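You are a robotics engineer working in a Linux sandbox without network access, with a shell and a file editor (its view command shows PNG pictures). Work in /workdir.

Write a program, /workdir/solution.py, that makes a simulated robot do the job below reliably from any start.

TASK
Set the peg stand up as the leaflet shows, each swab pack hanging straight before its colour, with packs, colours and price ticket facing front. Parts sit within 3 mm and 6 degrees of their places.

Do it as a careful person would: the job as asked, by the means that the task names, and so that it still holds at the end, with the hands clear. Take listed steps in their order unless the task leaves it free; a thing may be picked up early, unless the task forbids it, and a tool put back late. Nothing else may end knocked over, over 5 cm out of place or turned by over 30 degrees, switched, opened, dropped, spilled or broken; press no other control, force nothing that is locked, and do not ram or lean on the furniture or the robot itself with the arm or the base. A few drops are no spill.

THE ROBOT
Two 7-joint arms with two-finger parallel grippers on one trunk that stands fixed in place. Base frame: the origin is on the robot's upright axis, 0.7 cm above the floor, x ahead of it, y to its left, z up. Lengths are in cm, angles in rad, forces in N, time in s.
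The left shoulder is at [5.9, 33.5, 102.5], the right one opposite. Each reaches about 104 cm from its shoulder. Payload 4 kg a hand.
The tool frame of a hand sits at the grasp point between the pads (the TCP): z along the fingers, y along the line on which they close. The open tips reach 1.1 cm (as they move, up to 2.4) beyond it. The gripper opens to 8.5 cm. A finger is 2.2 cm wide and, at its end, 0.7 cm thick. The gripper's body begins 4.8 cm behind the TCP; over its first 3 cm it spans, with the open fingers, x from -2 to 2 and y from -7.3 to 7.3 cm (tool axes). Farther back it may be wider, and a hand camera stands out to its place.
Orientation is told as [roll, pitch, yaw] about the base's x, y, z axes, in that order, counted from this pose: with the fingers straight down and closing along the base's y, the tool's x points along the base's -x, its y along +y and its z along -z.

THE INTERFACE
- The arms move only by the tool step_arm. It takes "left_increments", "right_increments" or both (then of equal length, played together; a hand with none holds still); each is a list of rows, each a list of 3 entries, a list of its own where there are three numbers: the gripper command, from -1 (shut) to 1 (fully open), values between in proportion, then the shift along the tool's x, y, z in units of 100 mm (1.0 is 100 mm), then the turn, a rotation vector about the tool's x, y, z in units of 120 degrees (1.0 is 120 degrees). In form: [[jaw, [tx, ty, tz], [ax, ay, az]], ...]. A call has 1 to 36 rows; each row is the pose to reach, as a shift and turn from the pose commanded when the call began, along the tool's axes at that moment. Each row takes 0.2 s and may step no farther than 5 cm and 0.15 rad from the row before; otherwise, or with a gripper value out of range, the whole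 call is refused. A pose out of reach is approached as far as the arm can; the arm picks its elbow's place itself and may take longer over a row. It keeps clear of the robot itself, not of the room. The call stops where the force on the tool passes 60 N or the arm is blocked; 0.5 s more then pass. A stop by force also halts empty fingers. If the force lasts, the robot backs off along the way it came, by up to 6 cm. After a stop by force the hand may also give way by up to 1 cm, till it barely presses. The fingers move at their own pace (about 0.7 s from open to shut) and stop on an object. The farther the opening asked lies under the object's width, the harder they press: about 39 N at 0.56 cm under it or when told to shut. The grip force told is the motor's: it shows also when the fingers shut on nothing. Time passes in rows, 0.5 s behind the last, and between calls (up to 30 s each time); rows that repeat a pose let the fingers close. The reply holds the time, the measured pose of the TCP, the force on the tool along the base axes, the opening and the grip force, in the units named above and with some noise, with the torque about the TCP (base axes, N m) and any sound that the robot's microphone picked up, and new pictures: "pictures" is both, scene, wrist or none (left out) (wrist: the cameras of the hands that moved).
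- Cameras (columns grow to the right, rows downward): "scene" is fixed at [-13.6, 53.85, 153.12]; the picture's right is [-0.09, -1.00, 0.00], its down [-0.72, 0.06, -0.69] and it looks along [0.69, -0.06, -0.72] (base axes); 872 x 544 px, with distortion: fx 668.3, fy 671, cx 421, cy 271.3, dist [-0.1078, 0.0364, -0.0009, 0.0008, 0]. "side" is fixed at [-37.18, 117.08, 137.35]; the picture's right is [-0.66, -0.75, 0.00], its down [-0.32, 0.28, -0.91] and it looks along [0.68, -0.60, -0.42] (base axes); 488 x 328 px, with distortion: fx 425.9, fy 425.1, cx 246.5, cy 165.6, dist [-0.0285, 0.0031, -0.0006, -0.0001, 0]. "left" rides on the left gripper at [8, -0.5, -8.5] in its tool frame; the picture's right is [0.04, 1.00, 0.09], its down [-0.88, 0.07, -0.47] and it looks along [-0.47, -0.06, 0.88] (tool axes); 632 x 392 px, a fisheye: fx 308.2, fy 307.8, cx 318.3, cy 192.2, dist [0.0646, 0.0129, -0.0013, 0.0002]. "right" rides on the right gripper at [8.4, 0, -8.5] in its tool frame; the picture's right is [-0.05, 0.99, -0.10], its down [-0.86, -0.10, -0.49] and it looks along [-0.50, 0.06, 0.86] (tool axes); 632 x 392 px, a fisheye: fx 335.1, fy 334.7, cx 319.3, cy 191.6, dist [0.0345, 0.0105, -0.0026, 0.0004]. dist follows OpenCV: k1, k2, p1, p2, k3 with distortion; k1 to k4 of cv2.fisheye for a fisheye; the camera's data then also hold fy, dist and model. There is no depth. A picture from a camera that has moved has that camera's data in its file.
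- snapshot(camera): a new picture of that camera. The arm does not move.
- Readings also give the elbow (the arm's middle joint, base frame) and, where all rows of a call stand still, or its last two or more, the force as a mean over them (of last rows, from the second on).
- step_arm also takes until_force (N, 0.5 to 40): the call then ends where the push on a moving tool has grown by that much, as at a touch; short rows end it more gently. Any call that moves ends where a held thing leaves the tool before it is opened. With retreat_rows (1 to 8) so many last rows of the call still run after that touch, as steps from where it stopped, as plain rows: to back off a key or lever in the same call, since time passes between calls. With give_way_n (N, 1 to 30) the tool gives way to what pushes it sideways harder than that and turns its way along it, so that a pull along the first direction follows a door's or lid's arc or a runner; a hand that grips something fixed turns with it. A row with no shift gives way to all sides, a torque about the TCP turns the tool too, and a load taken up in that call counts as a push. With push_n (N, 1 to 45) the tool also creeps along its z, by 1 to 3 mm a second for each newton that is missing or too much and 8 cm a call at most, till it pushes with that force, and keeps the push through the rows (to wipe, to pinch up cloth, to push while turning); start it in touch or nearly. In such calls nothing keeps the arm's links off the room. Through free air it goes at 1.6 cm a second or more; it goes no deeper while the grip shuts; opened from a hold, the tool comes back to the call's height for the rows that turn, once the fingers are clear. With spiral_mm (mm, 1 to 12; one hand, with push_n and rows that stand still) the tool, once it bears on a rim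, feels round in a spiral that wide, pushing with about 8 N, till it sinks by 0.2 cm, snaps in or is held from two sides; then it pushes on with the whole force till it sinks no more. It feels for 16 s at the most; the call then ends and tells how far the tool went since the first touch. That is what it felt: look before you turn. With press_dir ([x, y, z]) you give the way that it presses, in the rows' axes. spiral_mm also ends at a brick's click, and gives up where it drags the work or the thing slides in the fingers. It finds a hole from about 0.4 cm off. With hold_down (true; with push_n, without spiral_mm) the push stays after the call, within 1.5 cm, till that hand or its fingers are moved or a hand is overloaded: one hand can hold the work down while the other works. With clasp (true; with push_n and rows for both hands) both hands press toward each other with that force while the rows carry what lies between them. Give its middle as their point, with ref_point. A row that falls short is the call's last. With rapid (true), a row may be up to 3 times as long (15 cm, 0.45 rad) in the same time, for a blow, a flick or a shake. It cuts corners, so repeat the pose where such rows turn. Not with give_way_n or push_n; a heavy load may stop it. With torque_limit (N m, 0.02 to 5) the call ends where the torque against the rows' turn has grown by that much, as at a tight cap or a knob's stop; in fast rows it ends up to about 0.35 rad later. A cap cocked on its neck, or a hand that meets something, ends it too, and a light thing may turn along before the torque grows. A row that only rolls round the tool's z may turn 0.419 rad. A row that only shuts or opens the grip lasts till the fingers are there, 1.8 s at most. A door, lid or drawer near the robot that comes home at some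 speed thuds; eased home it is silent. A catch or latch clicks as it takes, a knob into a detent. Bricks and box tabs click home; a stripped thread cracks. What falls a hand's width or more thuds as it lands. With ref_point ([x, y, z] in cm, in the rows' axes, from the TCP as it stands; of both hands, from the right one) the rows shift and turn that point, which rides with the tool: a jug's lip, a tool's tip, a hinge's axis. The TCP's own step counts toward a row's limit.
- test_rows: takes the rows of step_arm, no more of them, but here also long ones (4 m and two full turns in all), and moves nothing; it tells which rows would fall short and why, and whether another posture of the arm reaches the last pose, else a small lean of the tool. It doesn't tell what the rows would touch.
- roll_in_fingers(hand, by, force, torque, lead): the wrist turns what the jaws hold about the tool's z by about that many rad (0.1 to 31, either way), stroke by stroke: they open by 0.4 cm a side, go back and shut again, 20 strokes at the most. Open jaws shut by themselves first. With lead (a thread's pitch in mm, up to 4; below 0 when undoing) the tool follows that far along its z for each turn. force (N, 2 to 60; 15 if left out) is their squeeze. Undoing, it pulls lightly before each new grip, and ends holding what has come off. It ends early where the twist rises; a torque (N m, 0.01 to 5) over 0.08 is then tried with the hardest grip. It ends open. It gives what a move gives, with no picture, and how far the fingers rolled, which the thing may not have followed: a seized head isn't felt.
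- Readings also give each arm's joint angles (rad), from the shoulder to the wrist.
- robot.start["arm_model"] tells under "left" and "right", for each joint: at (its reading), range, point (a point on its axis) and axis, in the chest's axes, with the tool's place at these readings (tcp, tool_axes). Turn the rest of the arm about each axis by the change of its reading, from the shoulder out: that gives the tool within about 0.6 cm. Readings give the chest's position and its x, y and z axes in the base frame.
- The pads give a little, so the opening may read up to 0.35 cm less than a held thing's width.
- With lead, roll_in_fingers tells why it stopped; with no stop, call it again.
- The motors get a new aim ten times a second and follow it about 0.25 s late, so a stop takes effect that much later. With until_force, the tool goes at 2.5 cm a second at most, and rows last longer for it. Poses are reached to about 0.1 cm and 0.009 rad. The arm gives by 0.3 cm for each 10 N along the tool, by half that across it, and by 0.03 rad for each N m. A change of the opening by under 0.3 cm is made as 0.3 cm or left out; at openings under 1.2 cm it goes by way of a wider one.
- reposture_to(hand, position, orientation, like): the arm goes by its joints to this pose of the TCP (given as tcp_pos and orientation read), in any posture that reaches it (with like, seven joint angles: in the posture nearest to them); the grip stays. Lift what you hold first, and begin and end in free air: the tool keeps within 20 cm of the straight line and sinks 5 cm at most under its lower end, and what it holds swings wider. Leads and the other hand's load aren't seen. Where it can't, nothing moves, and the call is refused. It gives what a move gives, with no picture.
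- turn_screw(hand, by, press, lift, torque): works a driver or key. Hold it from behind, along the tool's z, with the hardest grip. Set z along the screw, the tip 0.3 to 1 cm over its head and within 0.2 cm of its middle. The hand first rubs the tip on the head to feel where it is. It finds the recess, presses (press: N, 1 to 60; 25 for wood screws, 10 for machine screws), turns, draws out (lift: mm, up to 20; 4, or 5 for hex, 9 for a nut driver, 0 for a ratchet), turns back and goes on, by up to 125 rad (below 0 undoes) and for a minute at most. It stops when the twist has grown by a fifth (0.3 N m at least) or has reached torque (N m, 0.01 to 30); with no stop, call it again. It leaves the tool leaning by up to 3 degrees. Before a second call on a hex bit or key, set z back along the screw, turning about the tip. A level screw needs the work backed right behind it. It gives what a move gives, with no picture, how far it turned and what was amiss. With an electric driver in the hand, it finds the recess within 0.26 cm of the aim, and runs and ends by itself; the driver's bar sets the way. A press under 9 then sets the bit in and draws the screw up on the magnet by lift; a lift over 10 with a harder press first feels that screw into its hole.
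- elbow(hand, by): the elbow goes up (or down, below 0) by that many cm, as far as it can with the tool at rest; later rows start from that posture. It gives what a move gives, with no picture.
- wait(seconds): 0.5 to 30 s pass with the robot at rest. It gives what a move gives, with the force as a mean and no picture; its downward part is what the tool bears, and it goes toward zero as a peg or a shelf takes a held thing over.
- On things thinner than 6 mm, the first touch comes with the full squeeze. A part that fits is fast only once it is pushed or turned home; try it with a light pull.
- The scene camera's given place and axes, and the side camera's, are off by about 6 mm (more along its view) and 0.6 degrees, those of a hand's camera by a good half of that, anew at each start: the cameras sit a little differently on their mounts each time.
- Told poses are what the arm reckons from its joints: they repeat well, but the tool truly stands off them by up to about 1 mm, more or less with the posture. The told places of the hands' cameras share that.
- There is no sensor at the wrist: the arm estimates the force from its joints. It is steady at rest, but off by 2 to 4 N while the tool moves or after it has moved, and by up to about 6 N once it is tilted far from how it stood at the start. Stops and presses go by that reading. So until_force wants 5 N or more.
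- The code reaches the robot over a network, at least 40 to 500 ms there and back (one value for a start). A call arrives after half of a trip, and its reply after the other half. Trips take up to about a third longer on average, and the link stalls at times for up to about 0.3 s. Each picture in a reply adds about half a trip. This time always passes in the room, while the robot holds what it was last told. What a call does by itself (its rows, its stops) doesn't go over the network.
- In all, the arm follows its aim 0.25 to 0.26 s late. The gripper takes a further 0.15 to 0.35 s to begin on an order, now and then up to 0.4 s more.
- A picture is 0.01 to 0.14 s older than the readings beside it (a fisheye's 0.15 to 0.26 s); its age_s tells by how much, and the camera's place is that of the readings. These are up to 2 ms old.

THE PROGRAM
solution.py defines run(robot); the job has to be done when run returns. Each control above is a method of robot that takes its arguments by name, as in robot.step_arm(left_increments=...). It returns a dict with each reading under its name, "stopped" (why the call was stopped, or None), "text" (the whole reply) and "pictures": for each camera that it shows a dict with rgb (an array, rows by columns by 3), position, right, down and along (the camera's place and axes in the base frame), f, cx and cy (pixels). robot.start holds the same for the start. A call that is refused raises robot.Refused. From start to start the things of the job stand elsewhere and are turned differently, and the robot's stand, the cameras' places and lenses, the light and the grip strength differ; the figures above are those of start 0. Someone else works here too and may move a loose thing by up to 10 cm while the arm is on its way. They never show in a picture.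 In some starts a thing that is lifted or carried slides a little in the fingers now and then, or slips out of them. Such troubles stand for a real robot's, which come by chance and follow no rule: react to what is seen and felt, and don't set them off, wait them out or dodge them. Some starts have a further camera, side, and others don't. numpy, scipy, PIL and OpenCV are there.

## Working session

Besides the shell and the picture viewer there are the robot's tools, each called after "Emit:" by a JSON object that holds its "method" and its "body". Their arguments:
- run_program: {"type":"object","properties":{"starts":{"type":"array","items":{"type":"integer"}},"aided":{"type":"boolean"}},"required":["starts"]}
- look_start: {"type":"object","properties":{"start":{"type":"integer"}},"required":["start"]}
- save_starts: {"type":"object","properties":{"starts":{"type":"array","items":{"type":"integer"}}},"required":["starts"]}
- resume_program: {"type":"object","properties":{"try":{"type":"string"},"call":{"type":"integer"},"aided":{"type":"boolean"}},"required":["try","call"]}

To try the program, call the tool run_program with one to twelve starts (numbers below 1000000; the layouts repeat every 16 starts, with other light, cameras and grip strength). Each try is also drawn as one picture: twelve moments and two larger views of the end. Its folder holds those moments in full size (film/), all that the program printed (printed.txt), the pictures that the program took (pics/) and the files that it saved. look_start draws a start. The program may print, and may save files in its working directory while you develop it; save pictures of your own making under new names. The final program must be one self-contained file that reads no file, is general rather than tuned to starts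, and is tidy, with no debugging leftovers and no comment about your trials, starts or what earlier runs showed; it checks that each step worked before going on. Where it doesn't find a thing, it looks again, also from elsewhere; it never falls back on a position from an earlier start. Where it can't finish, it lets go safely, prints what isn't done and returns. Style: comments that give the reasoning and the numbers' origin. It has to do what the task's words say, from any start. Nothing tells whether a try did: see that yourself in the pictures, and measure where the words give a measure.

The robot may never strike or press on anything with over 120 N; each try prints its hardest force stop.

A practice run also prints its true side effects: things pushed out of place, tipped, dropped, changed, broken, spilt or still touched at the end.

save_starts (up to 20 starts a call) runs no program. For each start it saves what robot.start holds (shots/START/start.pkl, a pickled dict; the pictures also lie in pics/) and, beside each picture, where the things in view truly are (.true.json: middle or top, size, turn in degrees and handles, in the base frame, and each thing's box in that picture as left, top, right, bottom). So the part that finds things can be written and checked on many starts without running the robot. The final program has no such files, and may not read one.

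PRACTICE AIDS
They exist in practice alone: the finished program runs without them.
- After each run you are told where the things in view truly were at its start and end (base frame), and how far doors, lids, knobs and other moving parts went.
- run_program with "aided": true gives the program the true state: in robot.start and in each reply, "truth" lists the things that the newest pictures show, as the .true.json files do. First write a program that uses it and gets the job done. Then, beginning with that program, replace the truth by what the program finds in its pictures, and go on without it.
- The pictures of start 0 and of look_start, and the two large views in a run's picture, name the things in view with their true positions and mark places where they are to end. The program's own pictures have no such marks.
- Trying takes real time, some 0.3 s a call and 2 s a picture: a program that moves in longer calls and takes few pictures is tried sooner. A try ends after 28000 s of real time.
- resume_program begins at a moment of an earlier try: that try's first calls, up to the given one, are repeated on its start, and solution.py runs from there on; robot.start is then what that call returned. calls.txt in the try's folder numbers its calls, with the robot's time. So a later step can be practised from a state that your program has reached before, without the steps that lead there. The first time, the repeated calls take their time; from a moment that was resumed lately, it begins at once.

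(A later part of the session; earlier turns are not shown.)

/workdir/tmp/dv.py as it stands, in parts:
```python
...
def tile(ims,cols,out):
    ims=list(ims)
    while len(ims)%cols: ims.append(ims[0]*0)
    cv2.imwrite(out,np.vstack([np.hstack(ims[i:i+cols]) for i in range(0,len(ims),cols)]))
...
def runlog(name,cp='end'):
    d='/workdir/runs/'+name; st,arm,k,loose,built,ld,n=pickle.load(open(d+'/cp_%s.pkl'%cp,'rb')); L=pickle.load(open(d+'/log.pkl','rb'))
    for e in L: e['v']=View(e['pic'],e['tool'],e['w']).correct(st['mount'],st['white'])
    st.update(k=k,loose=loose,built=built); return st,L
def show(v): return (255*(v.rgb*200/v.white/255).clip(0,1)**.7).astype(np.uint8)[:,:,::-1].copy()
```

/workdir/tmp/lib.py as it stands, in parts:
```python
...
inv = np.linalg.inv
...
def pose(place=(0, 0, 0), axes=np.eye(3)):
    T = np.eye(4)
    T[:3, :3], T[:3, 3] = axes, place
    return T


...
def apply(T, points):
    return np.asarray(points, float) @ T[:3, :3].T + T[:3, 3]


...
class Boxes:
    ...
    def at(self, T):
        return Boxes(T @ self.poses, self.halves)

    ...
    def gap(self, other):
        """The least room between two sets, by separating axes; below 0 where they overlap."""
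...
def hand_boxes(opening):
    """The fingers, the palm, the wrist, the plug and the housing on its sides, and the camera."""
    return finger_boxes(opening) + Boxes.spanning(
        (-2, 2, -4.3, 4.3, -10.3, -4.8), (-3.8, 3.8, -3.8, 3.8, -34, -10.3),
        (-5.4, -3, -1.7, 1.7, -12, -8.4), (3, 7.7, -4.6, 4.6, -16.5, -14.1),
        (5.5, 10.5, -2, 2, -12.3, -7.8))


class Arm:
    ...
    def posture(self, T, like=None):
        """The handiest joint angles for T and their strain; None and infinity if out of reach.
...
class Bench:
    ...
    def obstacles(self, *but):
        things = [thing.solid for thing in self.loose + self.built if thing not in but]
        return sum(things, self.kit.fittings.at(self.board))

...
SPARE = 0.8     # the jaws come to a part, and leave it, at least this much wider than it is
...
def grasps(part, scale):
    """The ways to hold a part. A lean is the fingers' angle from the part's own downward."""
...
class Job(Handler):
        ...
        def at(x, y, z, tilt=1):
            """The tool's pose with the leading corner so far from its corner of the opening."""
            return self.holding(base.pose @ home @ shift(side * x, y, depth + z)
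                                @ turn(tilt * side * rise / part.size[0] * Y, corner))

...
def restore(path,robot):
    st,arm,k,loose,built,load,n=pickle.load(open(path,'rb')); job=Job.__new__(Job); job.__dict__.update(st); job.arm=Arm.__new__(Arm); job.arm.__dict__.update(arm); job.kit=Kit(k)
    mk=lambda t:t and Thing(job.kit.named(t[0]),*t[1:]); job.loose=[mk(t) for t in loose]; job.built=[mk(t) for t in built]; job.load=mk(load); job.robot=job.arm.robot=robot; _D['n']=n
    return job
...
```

```bash
cd /workdir && cat tmp/dv.py; ls runs/014_start8 runs/014_start8/film; cut -c1-220 runs/014_start8/dbg.txt | head -70
```

```text
import sys; sys.path.insert(0,'/workdir/tmp')
from lib import *; import pickle,time
np.set_printoptions(precision=2,suppress=True,linewidth=200)
cal=pickle.load(open('/workdir/tmp/cal.pkl','rb'))
def load(s):
    L=pickle.load(open(f'/workdir/runs/005_start{s}/log.pkl','rb')); B,k,M=cal[s]; T={}
    for e in L:
        for t in e['truth']:
            if 'foot_top_z' in t: T[(t['name'],tuple(np.round(np.array(t['centre'])/1.5)) if t['name']=='peg hook' else 0)]=t
    return L,B,k,M,list(T.values())
def tpose(t,k):
    T=pose(np.r_[t['centre'][:2],t['foot_top_z'][0]])@turn(np.radians(t['yaw'])*Z)
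    if t['name']=='peg hook': T=T@shift(y=2.5*k)
    if 'pack' in t['name']: T=T@shift(y=.7*k)
    return T
def views(L,B,k,M):
    V=[View(e['pic'],e['tool'],e['w']).correct(M,(200,)*3) for e in L]
    P=plane(B,np.arange(-5,5,.2)*k,np.arange(-12.8,-11.4,.2)*k).reshape(-1,3)
    lab=np.concatenate([sample(v.rgb,v.pixels(P)) for v in V[:4]]); w=np.median(lab[lab[:,2]>np.quantile(lab[:,2],.6)],0)
    return [v.correct(M,w) for v in V]
def tile(ims,cols,out):
    ims=list(ims)
    while len(ims)%cols: ims.append(ims[0]*0)
    cv2.imwrite(out,np.vstack([np.hstack(ims[i:i+cols]) for i in range(0,len(ims),cols)]))
def crop(v,part,Ts,half=50,k=4,cols=((0,255,0),(0,0,255),(255,255,0)),centre=None):
    c=v.pixels(apply(Ts[0],part.solid.corners().mean(0) if centre is None else centre)[None])[0]
    A=np.array([[k,0,k*(half-c[0])],[0,k,k*(half-c[1])]]); im=cv2.warpAffine((255*(v.rgb*200/v.white/255).clip(0,1)**.7).astype(np.uint8)[:,:,::-1],A,(2*half*k,)*2,flags=cv2.INTER_CUBIC)
    for T,col in zip(Ts,cols):
        P=part.outline(apply(inv(T),v.camera[:3,3]))[0]
        for p in v.pixels(apply(T,P)): cv2.circle(im,tuple(np.int32((A@np.r_[p,1])*16)),20,col,-1,cv2.LINE_AA,4)
    return im
def runlog(name,cp='end'):
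    d='/workdir/runs/'+name; st,arm,k,loose,built,ld,n=pickle.load(open(d+'/cp_%s.pkl'%cp,'rb')); L=pickle.load(open(d+'/log.pkl','rb'))
    for e in L: e['v']=View(e['pic'],e['tool'],e['w']).correct(st['mount'],st['white'])
    st.update(k=k,loose=loose,built=built); return st,L
def show(v): return (255*(v.rgb*200/v.white/255).clip(0,1)**.7).astype(np.uint8)[:,:,::-1].copy()
runs/014_start8:
calls.txt
cp_board.pkl
cp_end.pkl
crops.pkl
dbg.txt
film
film.png
log.pkl
pics
printed.txt
solution.py

runs/014_start8/film:
00_0s.png
01_21s.png
02_41s.png
03_54s.png
04_75s.png
05_93s.png
06_112s.png
07_136s.png
08_160s.png
09_179s.png
10_213s.png
11_237s.png
[13 21s] foot [-1.361 -0.618  1.138  0.012 -0.026 -0.18   0.103  0.076 -0.002  0.002 -0.   ] 0.809 0.944 [48.088 47.426 71.628] -41.338
[13 21s] #0 found panel m0.25 [-24.08   6.42  -0.15] [-0.1 -0.   3.6] 0.689 [0.25] ERR [-0.23  0.02 -0.25] yaw -38/142.0 tilt 0/0
[13 21s] #1 found blue pack m0.15 [17.84 -6.98 -0.03] [  0.    0.3 179.5] 0.624 [0.15, 0.14] ERR [ 0.1   1.43 -0.22] yaw 138/-41.0 tilt 0/0
[13 21s] #2 found green pack m0.17 [28.49  0.04 -0.  ] [-0.5 -0.  -2.9] 0.767 [0.17] ERR [-0.    0.27 -0.18] yaw -44/-42.0 tilt 0/0
[13 21s] #3 found orange pack m0.26 [17.78  6.9  -0.  ] [  -0.    -0.5 -179.8] 0.783 [0.26, 0.26] ERR [ 0.06  1.36 -0.19] yaw 139/-41.0 tilt 0/0
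[13 21s] #4 found ticket m0.36 [-23.9   3.   -0. ] [  -0.     0.5 -179.2] 0.863 [0.36, 0.32] ERR [-0.1  -0.02 -0.18] yaw 139/139.0 tilt 0/0
[13 21s] #5 found hook m0.44 [  2.18 -14.91  -0.76] [ -1.   -0.5 -71.8] 0.892 [0.44, 0.2, 0.1] ERR [-0.08 -0.02 -0.12] yaw -113/-114.0 tilt 1/0
[13 21s] #6 found hook m0.34 [-13.52  -8.76   0.06] [-0.2  0.6 58.2] 0.799 [0.34, 0.18, 0.1] ERR [-0.12 -0.08 -0.22] yaw 17/18.0 tilt 1/0
[13 21s] #7 found hook m0.24 [-27.77  -9.79   0.05] [ 0.7  0.2 56. ] 0.782 [0.24, 0.14, 0.07] ERR [-0.03 -0.01 -0.26] yaw 15/14.0 tilt 1/0
[23 41s] foot [ 0.05  -0.073  0.237 -0.004 -0.006 -0.142  0.352 -0.04   0.001  0.002  0.003] 0.779 0.939 [48.077 47.338 71.864] -41.546
[28 54s]    >> stopped in row 18 (left hand): the force on the to []
[28 54s] touch True -0.049 [-0.1 -1.1  1.3]
[30 57s] foot [-0.003  0.002  0.001  0.     0.001 -0.144  0.352  0.003  0.002  0.002  0.002] 0.784 0.939 [48.076 47.341 71.817] -41.524
[30 57s] CHECKPOINT board cpu 10
[30 57s] ===== panel 0
[33 64s] reposture [-0.089  0.129  0.929  2.016 -0.18   0.796  0.22 ] [-0.912  0.106  0.     1.994 -0.007  0.779  0.022] True
[38 70s] #8 found panel m0.33 [-24.02   6.36  -0.06] [-0.1  0.1  3.4] 0.777 [0.33, 0.33, 0.32] ERR [-0.07 -0.02 -0.02] yaw -38/142.0 tilt 0/0
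[38 70s]       busy panel -0.402 0.007
[38 70s]       busy panel 0.386 0.42
[38 70s] plan [0.213 0.205] 
      [0.114 0.341]
[38 70s] chosen 0 0.327 None
[41 75s] #9 hover panel m1.00 [-23.97   6.38  -0.06] [  -0.2   -0.1 -176.8] 0.964 [0.726] 2.0 [ 0.048 -0.02   0.001] ERR [-0.02 -0.02 -0.02] yaw 142/142.0 tilt 0/0
[43 80s] gripped 0.73 0.751 [-0.7 -0.5  0.5]
[45 82s] #10 load panel m0.85 [-24.3    6.5    2.92] [  -1.3    0.3 -176.6] [0.21 0.01 0.  ] [0.1 1.  0. ] [0.498] 0.73 ERR [0.05 0.06 1.26] yaw 142/142.0 tilt 1/0
[48 89s] #11 load panel m0.87 [-0.67  0.27  5.67] [0.1 4.6 0.4] [0.14 0.05 0.03] [0.  0.6 0. ] [0.492] 0.73 ERR [-0.02 -0.01  1.18] yaw -41/-41.0 tilt 5/5
[50 90s] #12 load panel m0.84 [-0.61  3.19  4.17] [-0.5  4.8  0. ] [0.26 0.1  0.1 ] [-0.3  0.2  0.1] [0.445] 0.76 ERR [-0.04 -0.04  1.18] yaw -42/-42.0 tilt 5/4
[50 90s] #13 base foot m1.00 [0.03 0.04 0.  ] [-0. -0. -0.] 0.848 ERR [-0.02  0.06 -0.06] yaw -42/-41.0 tilt 0/0
[52 93s]    >> stopped in row 6 (left hand): the force on the too []
[52 93s] blocked 0 [-0.55  0.01 -0.12] 1.28 [ 0.7 -1.1  0.3]
[54 94s] #14 load panel m0.84 [-0.39  3.26  3.82] [-0.   3.9 -0.1] [0.32 0.1  0.13] [-0.3  0.8  0.2] [0.448] 0.76 ERR [ 0.18 -0.06  1.04] yaw -42/-41.0 tilt 4/4
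[54 94s] #15 base foot m1.00 [ 0.04 -0.04  0.  ] [-0.  -0.  -0.1] 0.742 ERR [ 0.06 -0.1  -0.06] yaw -42/-41.0 tilt 0/0
[56 97s]    >> stopped in row 7 (left hand): the force on the too []
[56 97s] blocked 0.06 [-0.65  0.11 -0.3 ] 1.08 [ 0.7 -1.5 -0.5]
[58 98s] #16 load panel m0.86 [-0.81  3.31  4.03] [0.2 5.2 0.2] [0.27 0.08 0.09] [-0.2 -0.1  0.1] [0.45] 0.76 ERR [-0.05 -0.04  1.13] yaw -41/-41.0 tilt 5/4
[58 98s] #17 base foot m1.00 [ 0.07 -0.01  0.  ] [-0. -0. -0.] 0.788 ERR [ 0.09 -0.07 -0.06] yaw -42/-41.0 tilt 0/0
[60 101s]    >> stopped in row 7 (left hand): the force on the too []
[60 101s] blocked -0.06 [-0.7   0.03 -0.19] 1.25 [-0.1 -0.5  0. ]
[62 102s] #18 load panel m0.86 [-0.48  3.31  4.01] [0.4 4.3 0. ] [0.24 0.08 0.06] [-0.1 -0.2  0.1] [0.444] 0.76 ERR [ 0.01 -0.06  1.23] yaw -41/-41.0 tilt 4/4
[62 102s] #19 base foot m1.00 [ 0.02 -0.05  0.  ] [-0. -0. -0.] 0.763 ERR [ 0.04 -0.11 -0.06] yaw -42/-41.0 tilt 0/0
[64 104s]    >> stopped in row 6 (left hand): the force on the too []
[64 104s] blocked 0 [-0.6   0.07 -0.2 ] 1.24 [ 0.1 -0.4 -0.6]
[66 105s] #20 load panel m0.82 [-0.6   3.37  4.06] [ 0.   4.4 -0.4] [0.19 0.05 0.01] [-0.1 -0.3  0.1] [0.434] 0.76 ERR [-0.03 -0.02  1.27] yaw -42/-42.0 tilt 4/4
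[66 105s] #21 base foot m1.00 [0.05 0.03 0.  ] [-0. -0. -0.] 0.82 ERR [ 0.07 -0.03 -0.06] yaw -42/-41.0 tilt 0/0
[68 108s]    >> stopped in row 6 (left hand): the force on the too []
[68 108s] blocked 0.12 [-0.47  0.06 -0.2 ] 1.03 [ 1.5 -1.4 -1.7]
[70 109s] #22 load panel m0.88 [-1.    3.36  3.88] [ 0.1  6.1 -0.2] [0.29 0.08 0.1 ] [-0.2 -1.6  0.1] [0.443] 0.73 ERR [-0.02 -0.05  1.17] yaw -42/-42.0 tilt 6/6
[70 109s] #23 base foot m1.00 [0.06 0.01 0.  ] [-0. -0.  0.] 0.791 ERR [ 0.08 -0.05 -0.06] yaw -42/-41.0 tilt 0/0
[72 112s]    >> stopped in row 6 (left hand): the force on the too []
[72 112s] blocked -0.12 [-0.86 -0.11 -0.49] 1.14 [ 1.2  0.4 -2.2]
[74 113s] #24 load panel m0.84 [-0.5   3.29  4.08] [-0.2  4.  -0.1] [0.21 0.03 0.03] [-0.1 -1.6  0. ] [0.401] 0.76 ERR [ 0.02 -0.06  1.19] yaw -42/-42.0 tilt 4/4
[74 113s] #25 base foot m1.00 [ 0.1  -0.03  0.  ] [-0. -0.  0.] 0.828 ERR [ 0.12 -0.09 -0.06] yaw -42/-41.0 tilt 0/0
[76 116s]    >> stopped in row 7 (left hand): the force on the too []
[76 116s] blocked 0.18 [-0.59  0.07 -0.31] 1.03 [ 1.4 -0.8 -0.8]
[78 117s] #26 load panel m0.91 [-0.51  3.31  3.82] [ 0.2  4.9 -0.1] [0.36 0.07 0.15] [-0.2 -2.5  0.2] [0.449] 0.76 ERR [ 0.08 -0.03  1.03] yaw -42/-42.0 tilt 5/5
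[78 117s] #27 base foot m1.00 [0.06 0.01 0.  ] [-0. -0.  0.] 0.877 ERR [ 0.08 -0.05 -0.06] yaw -42/-41.0 tilt 0/0
[80 120s]    >> stopped in row 6 (left hand): the force on the too []
[80 120s] blocked -0.18 [-0.59 -0.03 -0.29] 1.08 [ 1.3  0.2 -1.3]
[82 120s] #28 load panel m0.88 [-0.53  3.31  4.02] [-0.1  4.   0.2] [0.29 0.05 0.03] [-0.2 -2.4  0.1] [0.45] 0.76 ERR [-0.02 -0.06  1.14] yaw -41/-41.0 tilt 4/4
[82 120s] #29 base foot m1.00 [0.01 0.05 0.  ] [-0. -0.  0.] 0.892 ERR [ 0.03 -0.01 -0.06] yaw -42/-41.0 tilt 0/0
[84 123s]    >> stopped in row 7 (left hand): the force on the too []
[84 123s] blocked 0.24 [-0.57  0.11 -0.24] 1.1 [ 0.6 -2.  -1.6]
[86 124s] #30 load panel m0.90 [-0.75  3.36  3.87] [0.1 5.3 0. ] [0.36 0.07 0.14] [-0.2 -3.2  0.1] [0.481] 0.73 ERR [-0.04 -0.05  1.08] yaw -42/-41.0 tilt 5/5
[86 124s] #31 base foot m1.00 [0.04 0.06 0.  ] [-0. -0.  0.] 0.877 ERR [ 0.06 -0.   -0.06] yaw -41/-41.0 tilt 0/0
[88 127s]    >> stopped in row 6 (left hand): the force on the too []
[88 127s] blocked -0.24 [-0.63 -0.1  -0.33] 1.09 [ 0.8 -0.8 -0.7]
[88 127s] TROUBLE panel it did not go in
[89 128s] ===== panel 1
[91 129s] #32 load panel m0.86 [-0.68  0.33  5.74] [-0.   4.4  0.1] [0.29 0.04 0.05] [-0.  -2.9  0.1] [0.499] 0.73 ERR [ 0.   -0.01  1.16] yaw -41/-41.0 tilt 4/4
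[93 130s] #33 load panel m0.88 [-0.37  3.09  3.96] [-0.7  3.5 -0.1] [0.35 0.09 0.14] [-0.3 -2.2  0.1] [0.422] 0.76 ERR [ 0.07 -0.05  1.08] yaw -42/-42.0 tilt 4/3
```

View /workdir/start0/pics/000_scene.png

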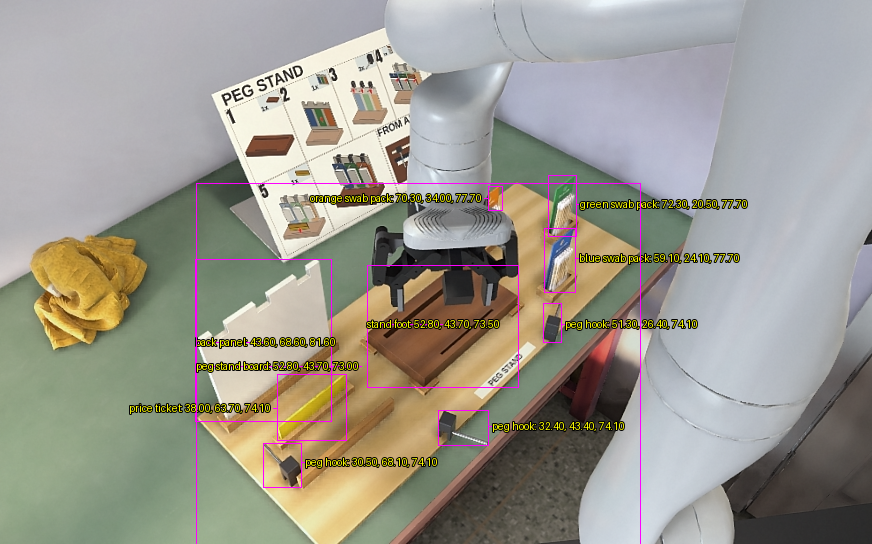

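```bash
cd /workdir && cat > tmp/t22.py <<'E'
from dv import *
ims=[]
for run,ns in (('014_start8',(41,45,50)),('014_start4',None)):
    st,L=runlog(run)
    if ns is None:
        P=[e for e in L if 'check_load' in e['tag']]
        E=[P[2],P[-3],P[-2]]
    else: E=[e for e in L if e['n'] in ns]
    ims+=[show(e['v']) for e in E]
tile(ims,3,'/workdir/tmp/a.jpg')
E
cd tmp && python3 t22.py
```

```text
(no output)
```

View /workdir/tmp/a.jpg

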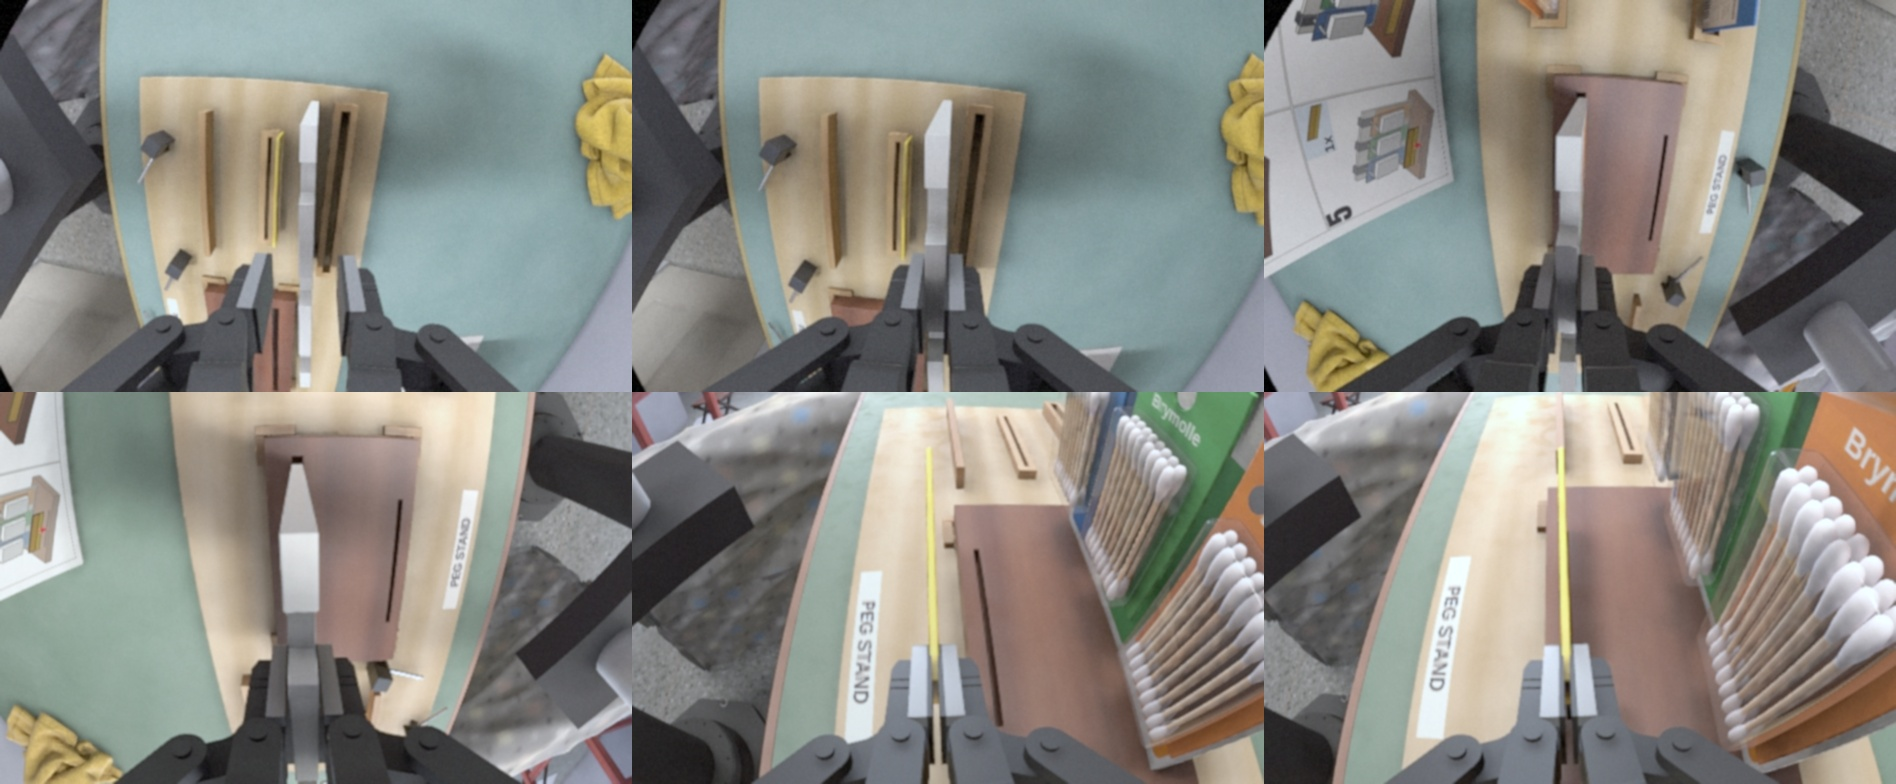

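View /workdir/runs/014_start4/film.png

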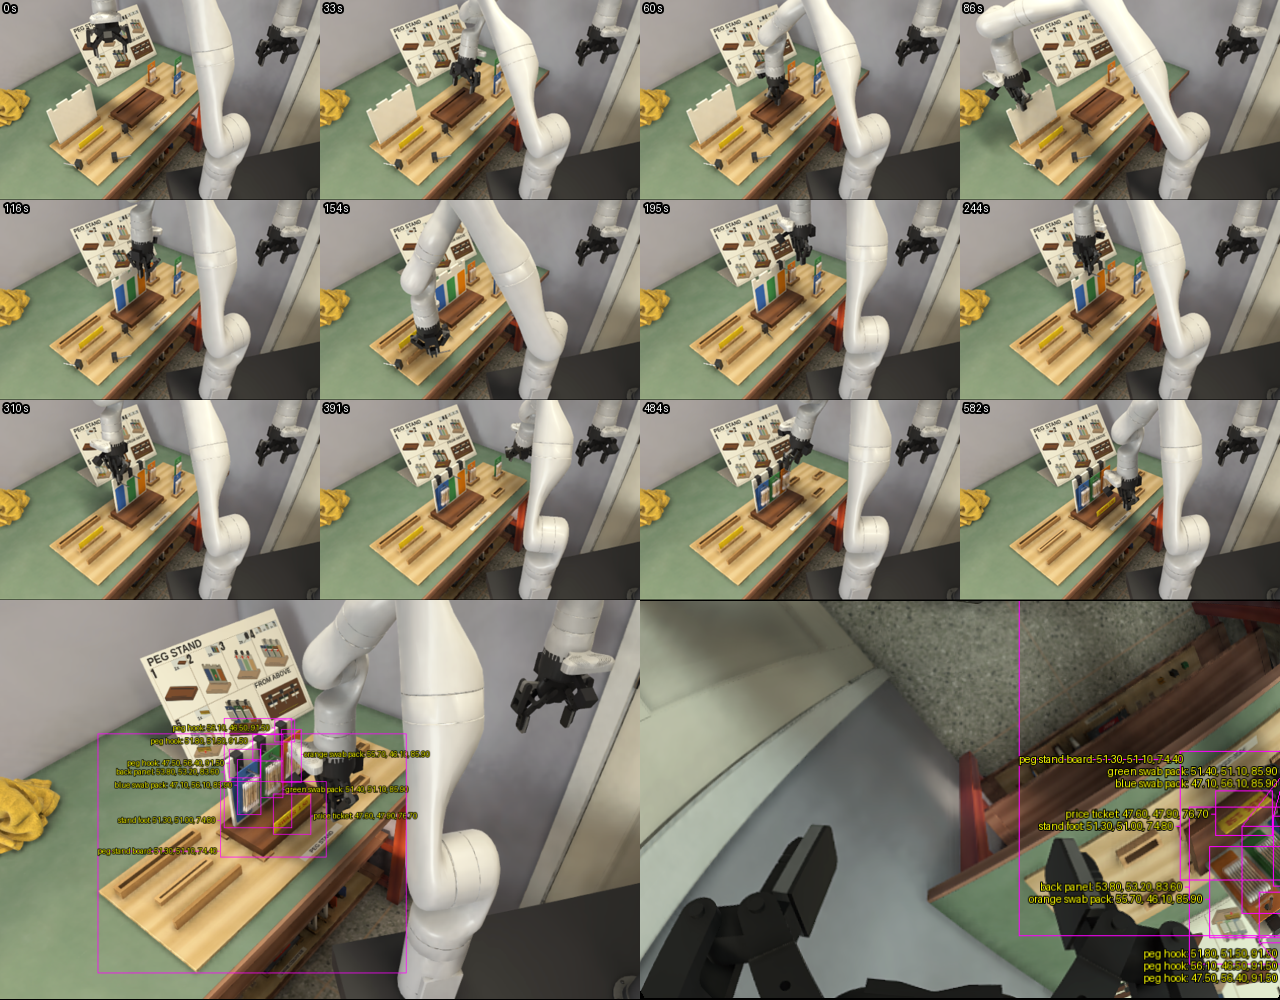

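```bash
cd /workdir && grep -A12 "===== ticket 0" runs/014_start3/dbg.txt | cut -c1-200; grep -B8 -m1 "TROUBLE" runs/014_start14/dbg.txt | cut -c1-260; grep -A22 "===== ticket 0" runs/014_start7/dbg.txt | cut -c1-200; cd tmp; python3 t16.py | cut -c1-230
```

```text
[363 764s] ===== ticket 0
[370 778s] #100 found ticket m0.57 [-23.39   1.89  -0.03] [ -0.    0.7 179.9] 0.873 [0.57, 0.56, 0.55] ERR [ 0.02 -0.04 -0.11] yaw 129/129.0 tilt 0/0
[370 778s]       busy ticket 0.437 0.008
[370 778s]       busy ticket -0.425 0.14
[370 778s] plan [2.272 2.048 1.833 1.625   inf   inf   inf   inf] 
      [  inf   inf   inf   inf 2.854 1.869 2.013 2.183]
[370 778s] chosen 3 9.79 [[-1.0, -0.0, 0.0, -23.4], [0.0, -1.0, 0.0, -9.4], [0.0, 0.0, 1.0, 0.0]]
[374 788s] #101 hover ticket m1.00 [-23.39   1.91  -0.03] [ -0.    0.7 180. ] 0.864 [0.748] 2.0 [0.014 0.011 0.002] ERR [ 0.02 -0.02 -0.1 ] yaw 129/129.0 tilt 0/0
[376 794s] gripped 0.28 0.281 [-0.1  2.5  1.2]
[378 796s] #102 load ticket m0.76 [-23.23   1.96   2.93] [ -0.4   0.9 179.9] [0.04 0.01 0.04] [ 0.   0.1 -0. ] [0.668] 0.28 ERR [ 0.18  0.03 -0.15] yaw 129/129.0 tilt 1/1
[381 802s] #103 load ticket m0.91 [-23.43  -9.36   2.91] [ -0.8   0.4 179.9] [ 0.   -0.01 -0.01] [ 0.1  0.2 -0.1] [0.651] 0.28 ERR [ 0.06  0.01 -0.16] yaw 129/129.0 tilt 1/0
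[383 806s]    >> stopped in row 7 (left hand): the force on the too []
[392 824s] TROUBLE ticket it did not stay as it was put down
[62 110s] #16 review panel m1.00 [-0.09  3.3   0.51] [ 0.   0.1 -0.1] 0.758 [0.367] [-0.11 -0.02 -0.06] [ 0.   0.1 -0.1] ERR [-0.06 -0.04 -0.1 ] yaw -42/-42.0 tilt 0/0
[62 110s] CHECKPOINT s1 cpu 11
[62 110s] ===== hook 0
[69 121s] #17 found hook m0.28 [-21.13 -10.17   0.14] [  -1.6   -0.5 -143.8] 0.793 [0.28, 0.21, 0.11] ERR [-0.07 -0.01  0.12] yaw 174/173.0 tilt 1/0
[69 121s] #18 found hook m0.19 [-30.78 -14.72   0.14] [ 68.8  71.3 -70.1] 0.628 [0.19, 0.12, 0.09] ERR [ 0.06 -0.01  0.05] yaw 117/-63.0 tilt 91/90
[69 121s] plan [inf inf inf inf inf inf inf inf inf inf inf inf inf inf inf inf inf inf inf inf inf inf inf inf inf inf] 
      [0.418 0.418 1.096 2.33    inf 0.59  0.591 1.096 2.635   inf 0.59  0.591 0.694 0.779 1.001 0.418 0.418 1.058 1.24  1.622   inf   inf   inf   inf   inf   inf]
[69 121s] chosen 0 inf None
[69 121s] TROUBLE hook there is no way to take it as it lies
[289 487s] ===== ticket 0
[296 499s] #86 found ticket m0.38 [-23.94   1.92  -0.04] [-0.5  0.   0.1] 0.7 [0.38, 0.38, 0.37] ERR [-0.01  0.02 -0.12] yaw -43/136.0 tilt 0/0
[296 499s]       busy ticket -0.434 0.01
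[296 499s]       busy ticket 0.417 0.151
[296 499s] plan [2.224 1.977 1.733 1.491   inf   inf   inf   inf] 
      [  inf 1.742 2.369 3.285 3.455 1.851 1.939 2.025]
[296 499s] chosen 1 3.718 None
[300 509s] #87 hover ticket m1.00 [-23.94   1.92  -0.04] [  0.    0.8 180. ] 0.909 [0.748] 2.0 [-0.005 -0.001 -0.005] ERR [-0.01  0.02 -0.12] yaw 136/136.0 tilt 0/0
[302 514s] gripped 0.28 0.288 [-3.7  0.8 -0.6]
[304 516s] #88 load ticket m0.97 [-23.9    1.91   2.91] [ -0.2   0.9 179.8] [-0.    0.01  0.03] [-0.1  0.1 -0. ] [0.651] 0.28 ERR [-0.05 -0.05 -0.17] yaw 136/136.0 tilt 1/1
[306 527s] TROUBLE ticket the arm did not get over its goal
[307 528s] ===== ticket 1
[310 532s] #89 load ticket m0.89 [-0.51 -7.6   5.58] [0.1 6.  0.1] [-0.02 -0.01  0.02] [ 0.1 -1.2 -0. ] [0.517] 0.28 ERR [0.11 0.01 0.19] yaw -43/-44.0 tilt 6/2
[312 533s] #90 load ticket m0.93 [-0.63 -4.49  4.14] [ 0.   7.5 -0.1] [0.02 0.01 0.03] [ 0.1 -0.9 -0.1] [0.525] 0.28 ERR [0.09 0.   0.24] yaw -44/-44.0 tilt 8/3
[312 533s] #91 base foot m1.00 [0.02 0.01 0.  ] [ 0.  -0.   0.1] 0.955 ERR [-0.05 -0.01 -0.05] yaw -43/-44.0 tilt 0/0
[314 536s] entered 0 [-0.63  0.06 -0.71] 0.85 [-0.9 -3.1  1.9]
[315 539s]    >> stopped in row 11 (left hand): the force on the to []
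[315 539s] slid 0.029 [ 0.03  0.09 -0.76] 0.75 [-2.1 -4.5  2. ]
[316 541s] upright [ 0.12  0.04 -0.81] -0.73 [-1.4 -3.4  2.5]
[317 543s]    >> stopped in row 6 (left hand): the force on the too []
[317 543s] home [ 0.21  0.02 -1.35] -1.32 [ 1.8 -2.7  4.1]
[318 543s] #92 load ticket m0.87 [ 0.22 -4.59  1.19] [ 0.1  0.1 -0. ] [0.06 0.   0.02] [ 0.2 -1.  -0.1] [0.612] 0.28 ERR [ 0.13  0.06 -0.09] yaw -44/-44.0 tilt 0/0
[318 543s] seen [ 0.19  0.01 -1.32] -1.3 [ 1.8 -2.7  4.1]
0 | pa 0.3 g0 | ho 2.9 g1 | ho 1.7 g0 | ho 0.9 g0 | bl 0.6 g0 | gr 0.6 g0 | or 0.6 g0 | ti 4.4 g1 | [ 0.51  0.01 -0.09]
1 | pa 0.3 g0 | ho 1.0 g0 | ho 0.8 g0 | ho 1.0 g5 | bl 0.5 g0 | gr 0.6 g0 | or 0.6 g0 | ti 3.5 g1 | [ 0.48 -0.03 -0.13]
2 | pa 0.3 g0 | hoL 3.3 g12 | ho 1.9 g0 | ho 1.0 g0 | bl 0.7 g0 | gr 0.6 g0 | or 0.6 g0 | ti 3.6 g1 | [ 0.47 -0.04 -0.14]
[[1.2, 3.0, 0.1], [1.3, 2.4, 0.4], [1.5, 3.5, 0.6], [1.6, inf, 0.8], [inf, 3.0, 1.0], [inf, 1.9, 1.3], [inf, 2.1, 1.5], [inf, 2.2, 1.6]]
3 | pa 0.3 g0 | ho 0.9 g5 | ho 0.6 g0 | ho 0.6 g0 | bl 0.7 g0 | gr 0.7 g0 | or 0.7 g0 | ti 4.4 g1 | [ 0.4 -0.1 -0.2]
4 | pa 0.3 g0 | ho 1.2 g0 | ho 0.8 g0 | ho 1.1 g5 | bl 0.5 g0 | gr 0.5 g0 | or 0.5 g0 | ti 3.3 g1 | [ 0.52  0.02 -0.08]
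5 | pa 0.3 g0 | hoL inf g0 | ho 0.8 g0 | ho 0.9 g5 | bl 0.7 g0 | gr 0.7 g0 | or 0.7 g0 | ti 4.7 g1 | [ 0.4 -0.1 -0.2]
6 | pa 0.3 g0 | hoL 3.9 g13 | hoL 8.7 g14 REST 2s | ho 0.8 g5 | bl 0.6 g0 | gr 0.6 g0 | or 0.6 g0 | ti 4.9 g1 | [ 0.44 -0.07 -0.17]
7 | pa 0.3 g0 | hoL inf g0 | ho 3.2 g5 | ho 3.2 g1 | bl 0.9 g0 | gr 0.7 g0 | or 0.7 g0 | ti 3.6 g1 | [ 0.45 -0.06 -0.16]
8 | pa 0.3 g0 | ho 1.9 g0 | ho 1.6 g0 | ho 1.6 g5 | bl 1.1 g0 | gr 0.8 g0 | or 0.8 g0 | ti 4.3 g1 | [ 0.4 -0.1 -0.2]
9 | pa 0.3 g0 | ho 1.0 g5 | ho 2.3 g5 | ho 0.9 g5 | bl 0.8 g0 | gr 0.7 g0 | or 0.7 g0 | ti 3.6 g1 | [ 0.44 -0.07 -0.17]
10 | pa 0.3 g0 | ho 0.9 g5 | ho 1.8 g0 | ho 0.9 g5 | bl 1.2 g0 | gr 0.9 g0 | or 0.7 g0 | ti 3.5 g1 | [ 0.42 -0.09 -0.18]
11 | pa 0.3 g0 | ho 1.5 g0 | ho 0.8 g5 | ho 1.5 g0 | bl 0.9 g0 | gr 0.7 g0 | or 0.6 g0 | ti 3.1 g1 | [ 0.49 -0.01 -0.11]
12 | pa 0.3 g0 | hoL 3.4 g12 | ho 1.2 g5 | ho 1.3 g0 | bl 0.7 g0 | gr 0.7 g0 | or 0.7 g0 | ti 4.7 g1 | [ 0.43 -0.08 -0.17]
13 | pa 0.3 g0 | ho 0.9 g5 | ho 3.2 g6 | ho 0.9 g5 | bl 1.1 g0 | gr 0.9 g0 | or 0.8 g0 | ti 3.5 g1 | [ 0.41 -0.09 -0.19]
14 | pa 0.3 g0 | hoL inf g0 | hoL inf g0 | ho 2.1 g5 | bl 1.1 g0 | gr 0.8 g0 | or 0.7 g0 | ti 3.4 g1 | [ 0.45 -0.06 -0.16]
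15 | pa 0.3 g0 | ho 2.3 g0 | ho 2.0 g0 | ho 1.6 g0 | bl 1.1 g0 | gr 0.9 g0 | or 0.7 g0 | ti 3.4 g1 | [ 0.44 -0.07 -0.17]
```

```bash
cd /workdir/tmp && cat > t23.py <<'E'
from dv import *
import lib
class R: pass
r=R(); J=restore('/workdir/runs/014_start14/cp_end.pkl',r)
print('shoulder',apply(inv(J.board),J.arm.shoulder),J.kit.scale)
for th in J.loose:
    if th.part.name!='hook': continue
    print((inv(J.board)@th.pose)[:3].round(2).tolist())
    if th.pose[2,2]>.7: continue
    o=[]
    for i,g in enumerate(grasps(th.part,J.kit.scale)):
        tool=th.pose@g.pose
        if tool[2,2]>.1: continue
        h=hand_boxes(g.width+SPARE).at(tool)
        o.append('g%d s%.1f o%.2f g%.2f'%(i,J.arm.posture(tool)[1],h.gap(J.obstacles(th)),h.gap(J.kit.ground.at(J.board))))
    print(*o,sep=' | ')
st,L=runlog('014_start14'); E=[e for e in L if e['n'] in range(63,70)]
tile([show(e['v']) for e in E],3,'a.jpg')
E
python3 t23.py; cd ..; python3 tmp/truth.py 2 5 6 7 12 14 18 21 22 23 28 30| grep -E "^start|hook" | grep -E "^start| (8|9)[0-9] \[" | cut -c1-70
```

```text
shoulder [-17.21 -39.38  29.83] 0.9617516464138827
[[0.02, -0.99, 0.12, -8.92], [0.0, -0.12, -0.99, -14.85], [1.0, 0.02, -0.0, 0.09]]
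g0 s1.6 o9.62 g-2.98 | g1 s1.4 o10.76 g-1.84 | g2 sinf o8.93 g0.32 | g3 sinf o9.27 g0.25 | g4 sinf o4.43 g0.40 | g5 s1.0 o9.62 g-3.61 | g6 s0.8 o10.76 g-2.47 | g7 sinf o8.93 g0.32 | g8 sinf o9.27 g0.25 | g9 sinf o7.86 g0.40 | g10 s1.0 o9.62 g-3.61 | g11 s0.8 o10.76 g-2.47 | g15 s1.6 o9.62 g-2.98 | g16 s1.4 o10.76 g-1.84 | g20 s1.1 o9.68 g-5.80 | g21 s1.2 o9.68 g-5.80 | g22 s0.4 o9.16 g-5.90 | g23 s0.4 o8.01 g-5.90 | g24 sinf o-3.80 g-5.87 | g25 sinf o-4.61 g-5.87
start 2 [49.2 50.6 73.3] -44.0 sc 0.968 [72.1, 74.6] [44.53, 50.75, 10
   peg hook     [-10.1 -16. ] 29.0 90 [-0.9  1.1]
start 5 [55.9 48.2 74.7] -51.0 sc 0.932 [73.4, 75.9] [41.25, 54.31, 10
   peg hook     [-19.8 -18.3] -22.0 90 [-0.8  1.1]
start 6 [56.9 48.7 74.2] -51.0 sc 0.953 [72.9, 75.4] [35.21, 51.58, 10
   peg hook     [-41.4   3.6] -19.0 90 [-0.8  1.1]
   peg hook     [ -7.5 -17.6] -16.0 90 [-0.8  1.1]
start 7 [47.7 48.5 73.5] -44.0 sc 0.958 [72.3, 74.8] [45.53, 52.75, 10
   peg hook     [-39.6   4.2] -67.0 90 [-0.9  1. ]
start 12 [53.4 43.6 74.2] -50.0 sc 0.947 [73.0, 75.5] [41.57, 56.38, 1
   peg hook     [ -2.4 -19.2] -99.0 90 [-0.9  1. ]
start 14 [45.  50.8 73.9] -42.0 sc 0.958 [72.7, 75.2] [41.83, 50.62, 9
   peg hook     [-34.6 -17.3] -21.0 90 [-0.9  1.1]
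   peg hook     [ -6.6 -17. ] 6.0 90 [-0.9  1.1]
start 18 [49.2 50.6 73.3] -44.0 sc 0.968 [72.1, 74.6] [33.11, 49.99, 9
   peg hook     [-10.1 -16. ] 29.0 90 [-0.9  1.1]
start 21 [55.9 48.2 74.7] -51.0 sc 0.932 [73.4, 75.9] [41.58, 46.9, 10
   peg hook     [-19.8 -18.3] -22.0 90 [-0.8  1.1]
start 22 [56.9 48.7 74.2] -51.0 sc 0.953 [72.9, 75.4] [44.86, 54.37, 1
   peg hook     [-41.4   3.6] -19.0 90 [-0.8  1.1]
   peg hook     [ -7.5 -17.6] -16.0 90 [-0.8  1.1]
start 23 [47.7 48.5 73.5] -44.0 sc 0.958 [72.3, 74.8] [41.6, 46.88, 10
   peg hook     [-39.6   4.2] -67.0 90 [-0.9  1. ]
start 28 [53.4 43.6 74.2] -50.0 sc 0.947 [73.0, 75.5] [40.92, 58.7, 10
   peg hook     [ -2.4 -19.2] -99.0 90 [-0.9  1. ]
start 30 [44.9 50.7] -42.0 sc 0.958 [72.7, 83.4] [20.82, 78.14, 100.54
   peg hook     [-34.6 -17.1] -21.0 90 [-0.9  1.1]
   peg hook     [ -6.6 -16.9] 6.0 90 [-0.9  1.1]
```

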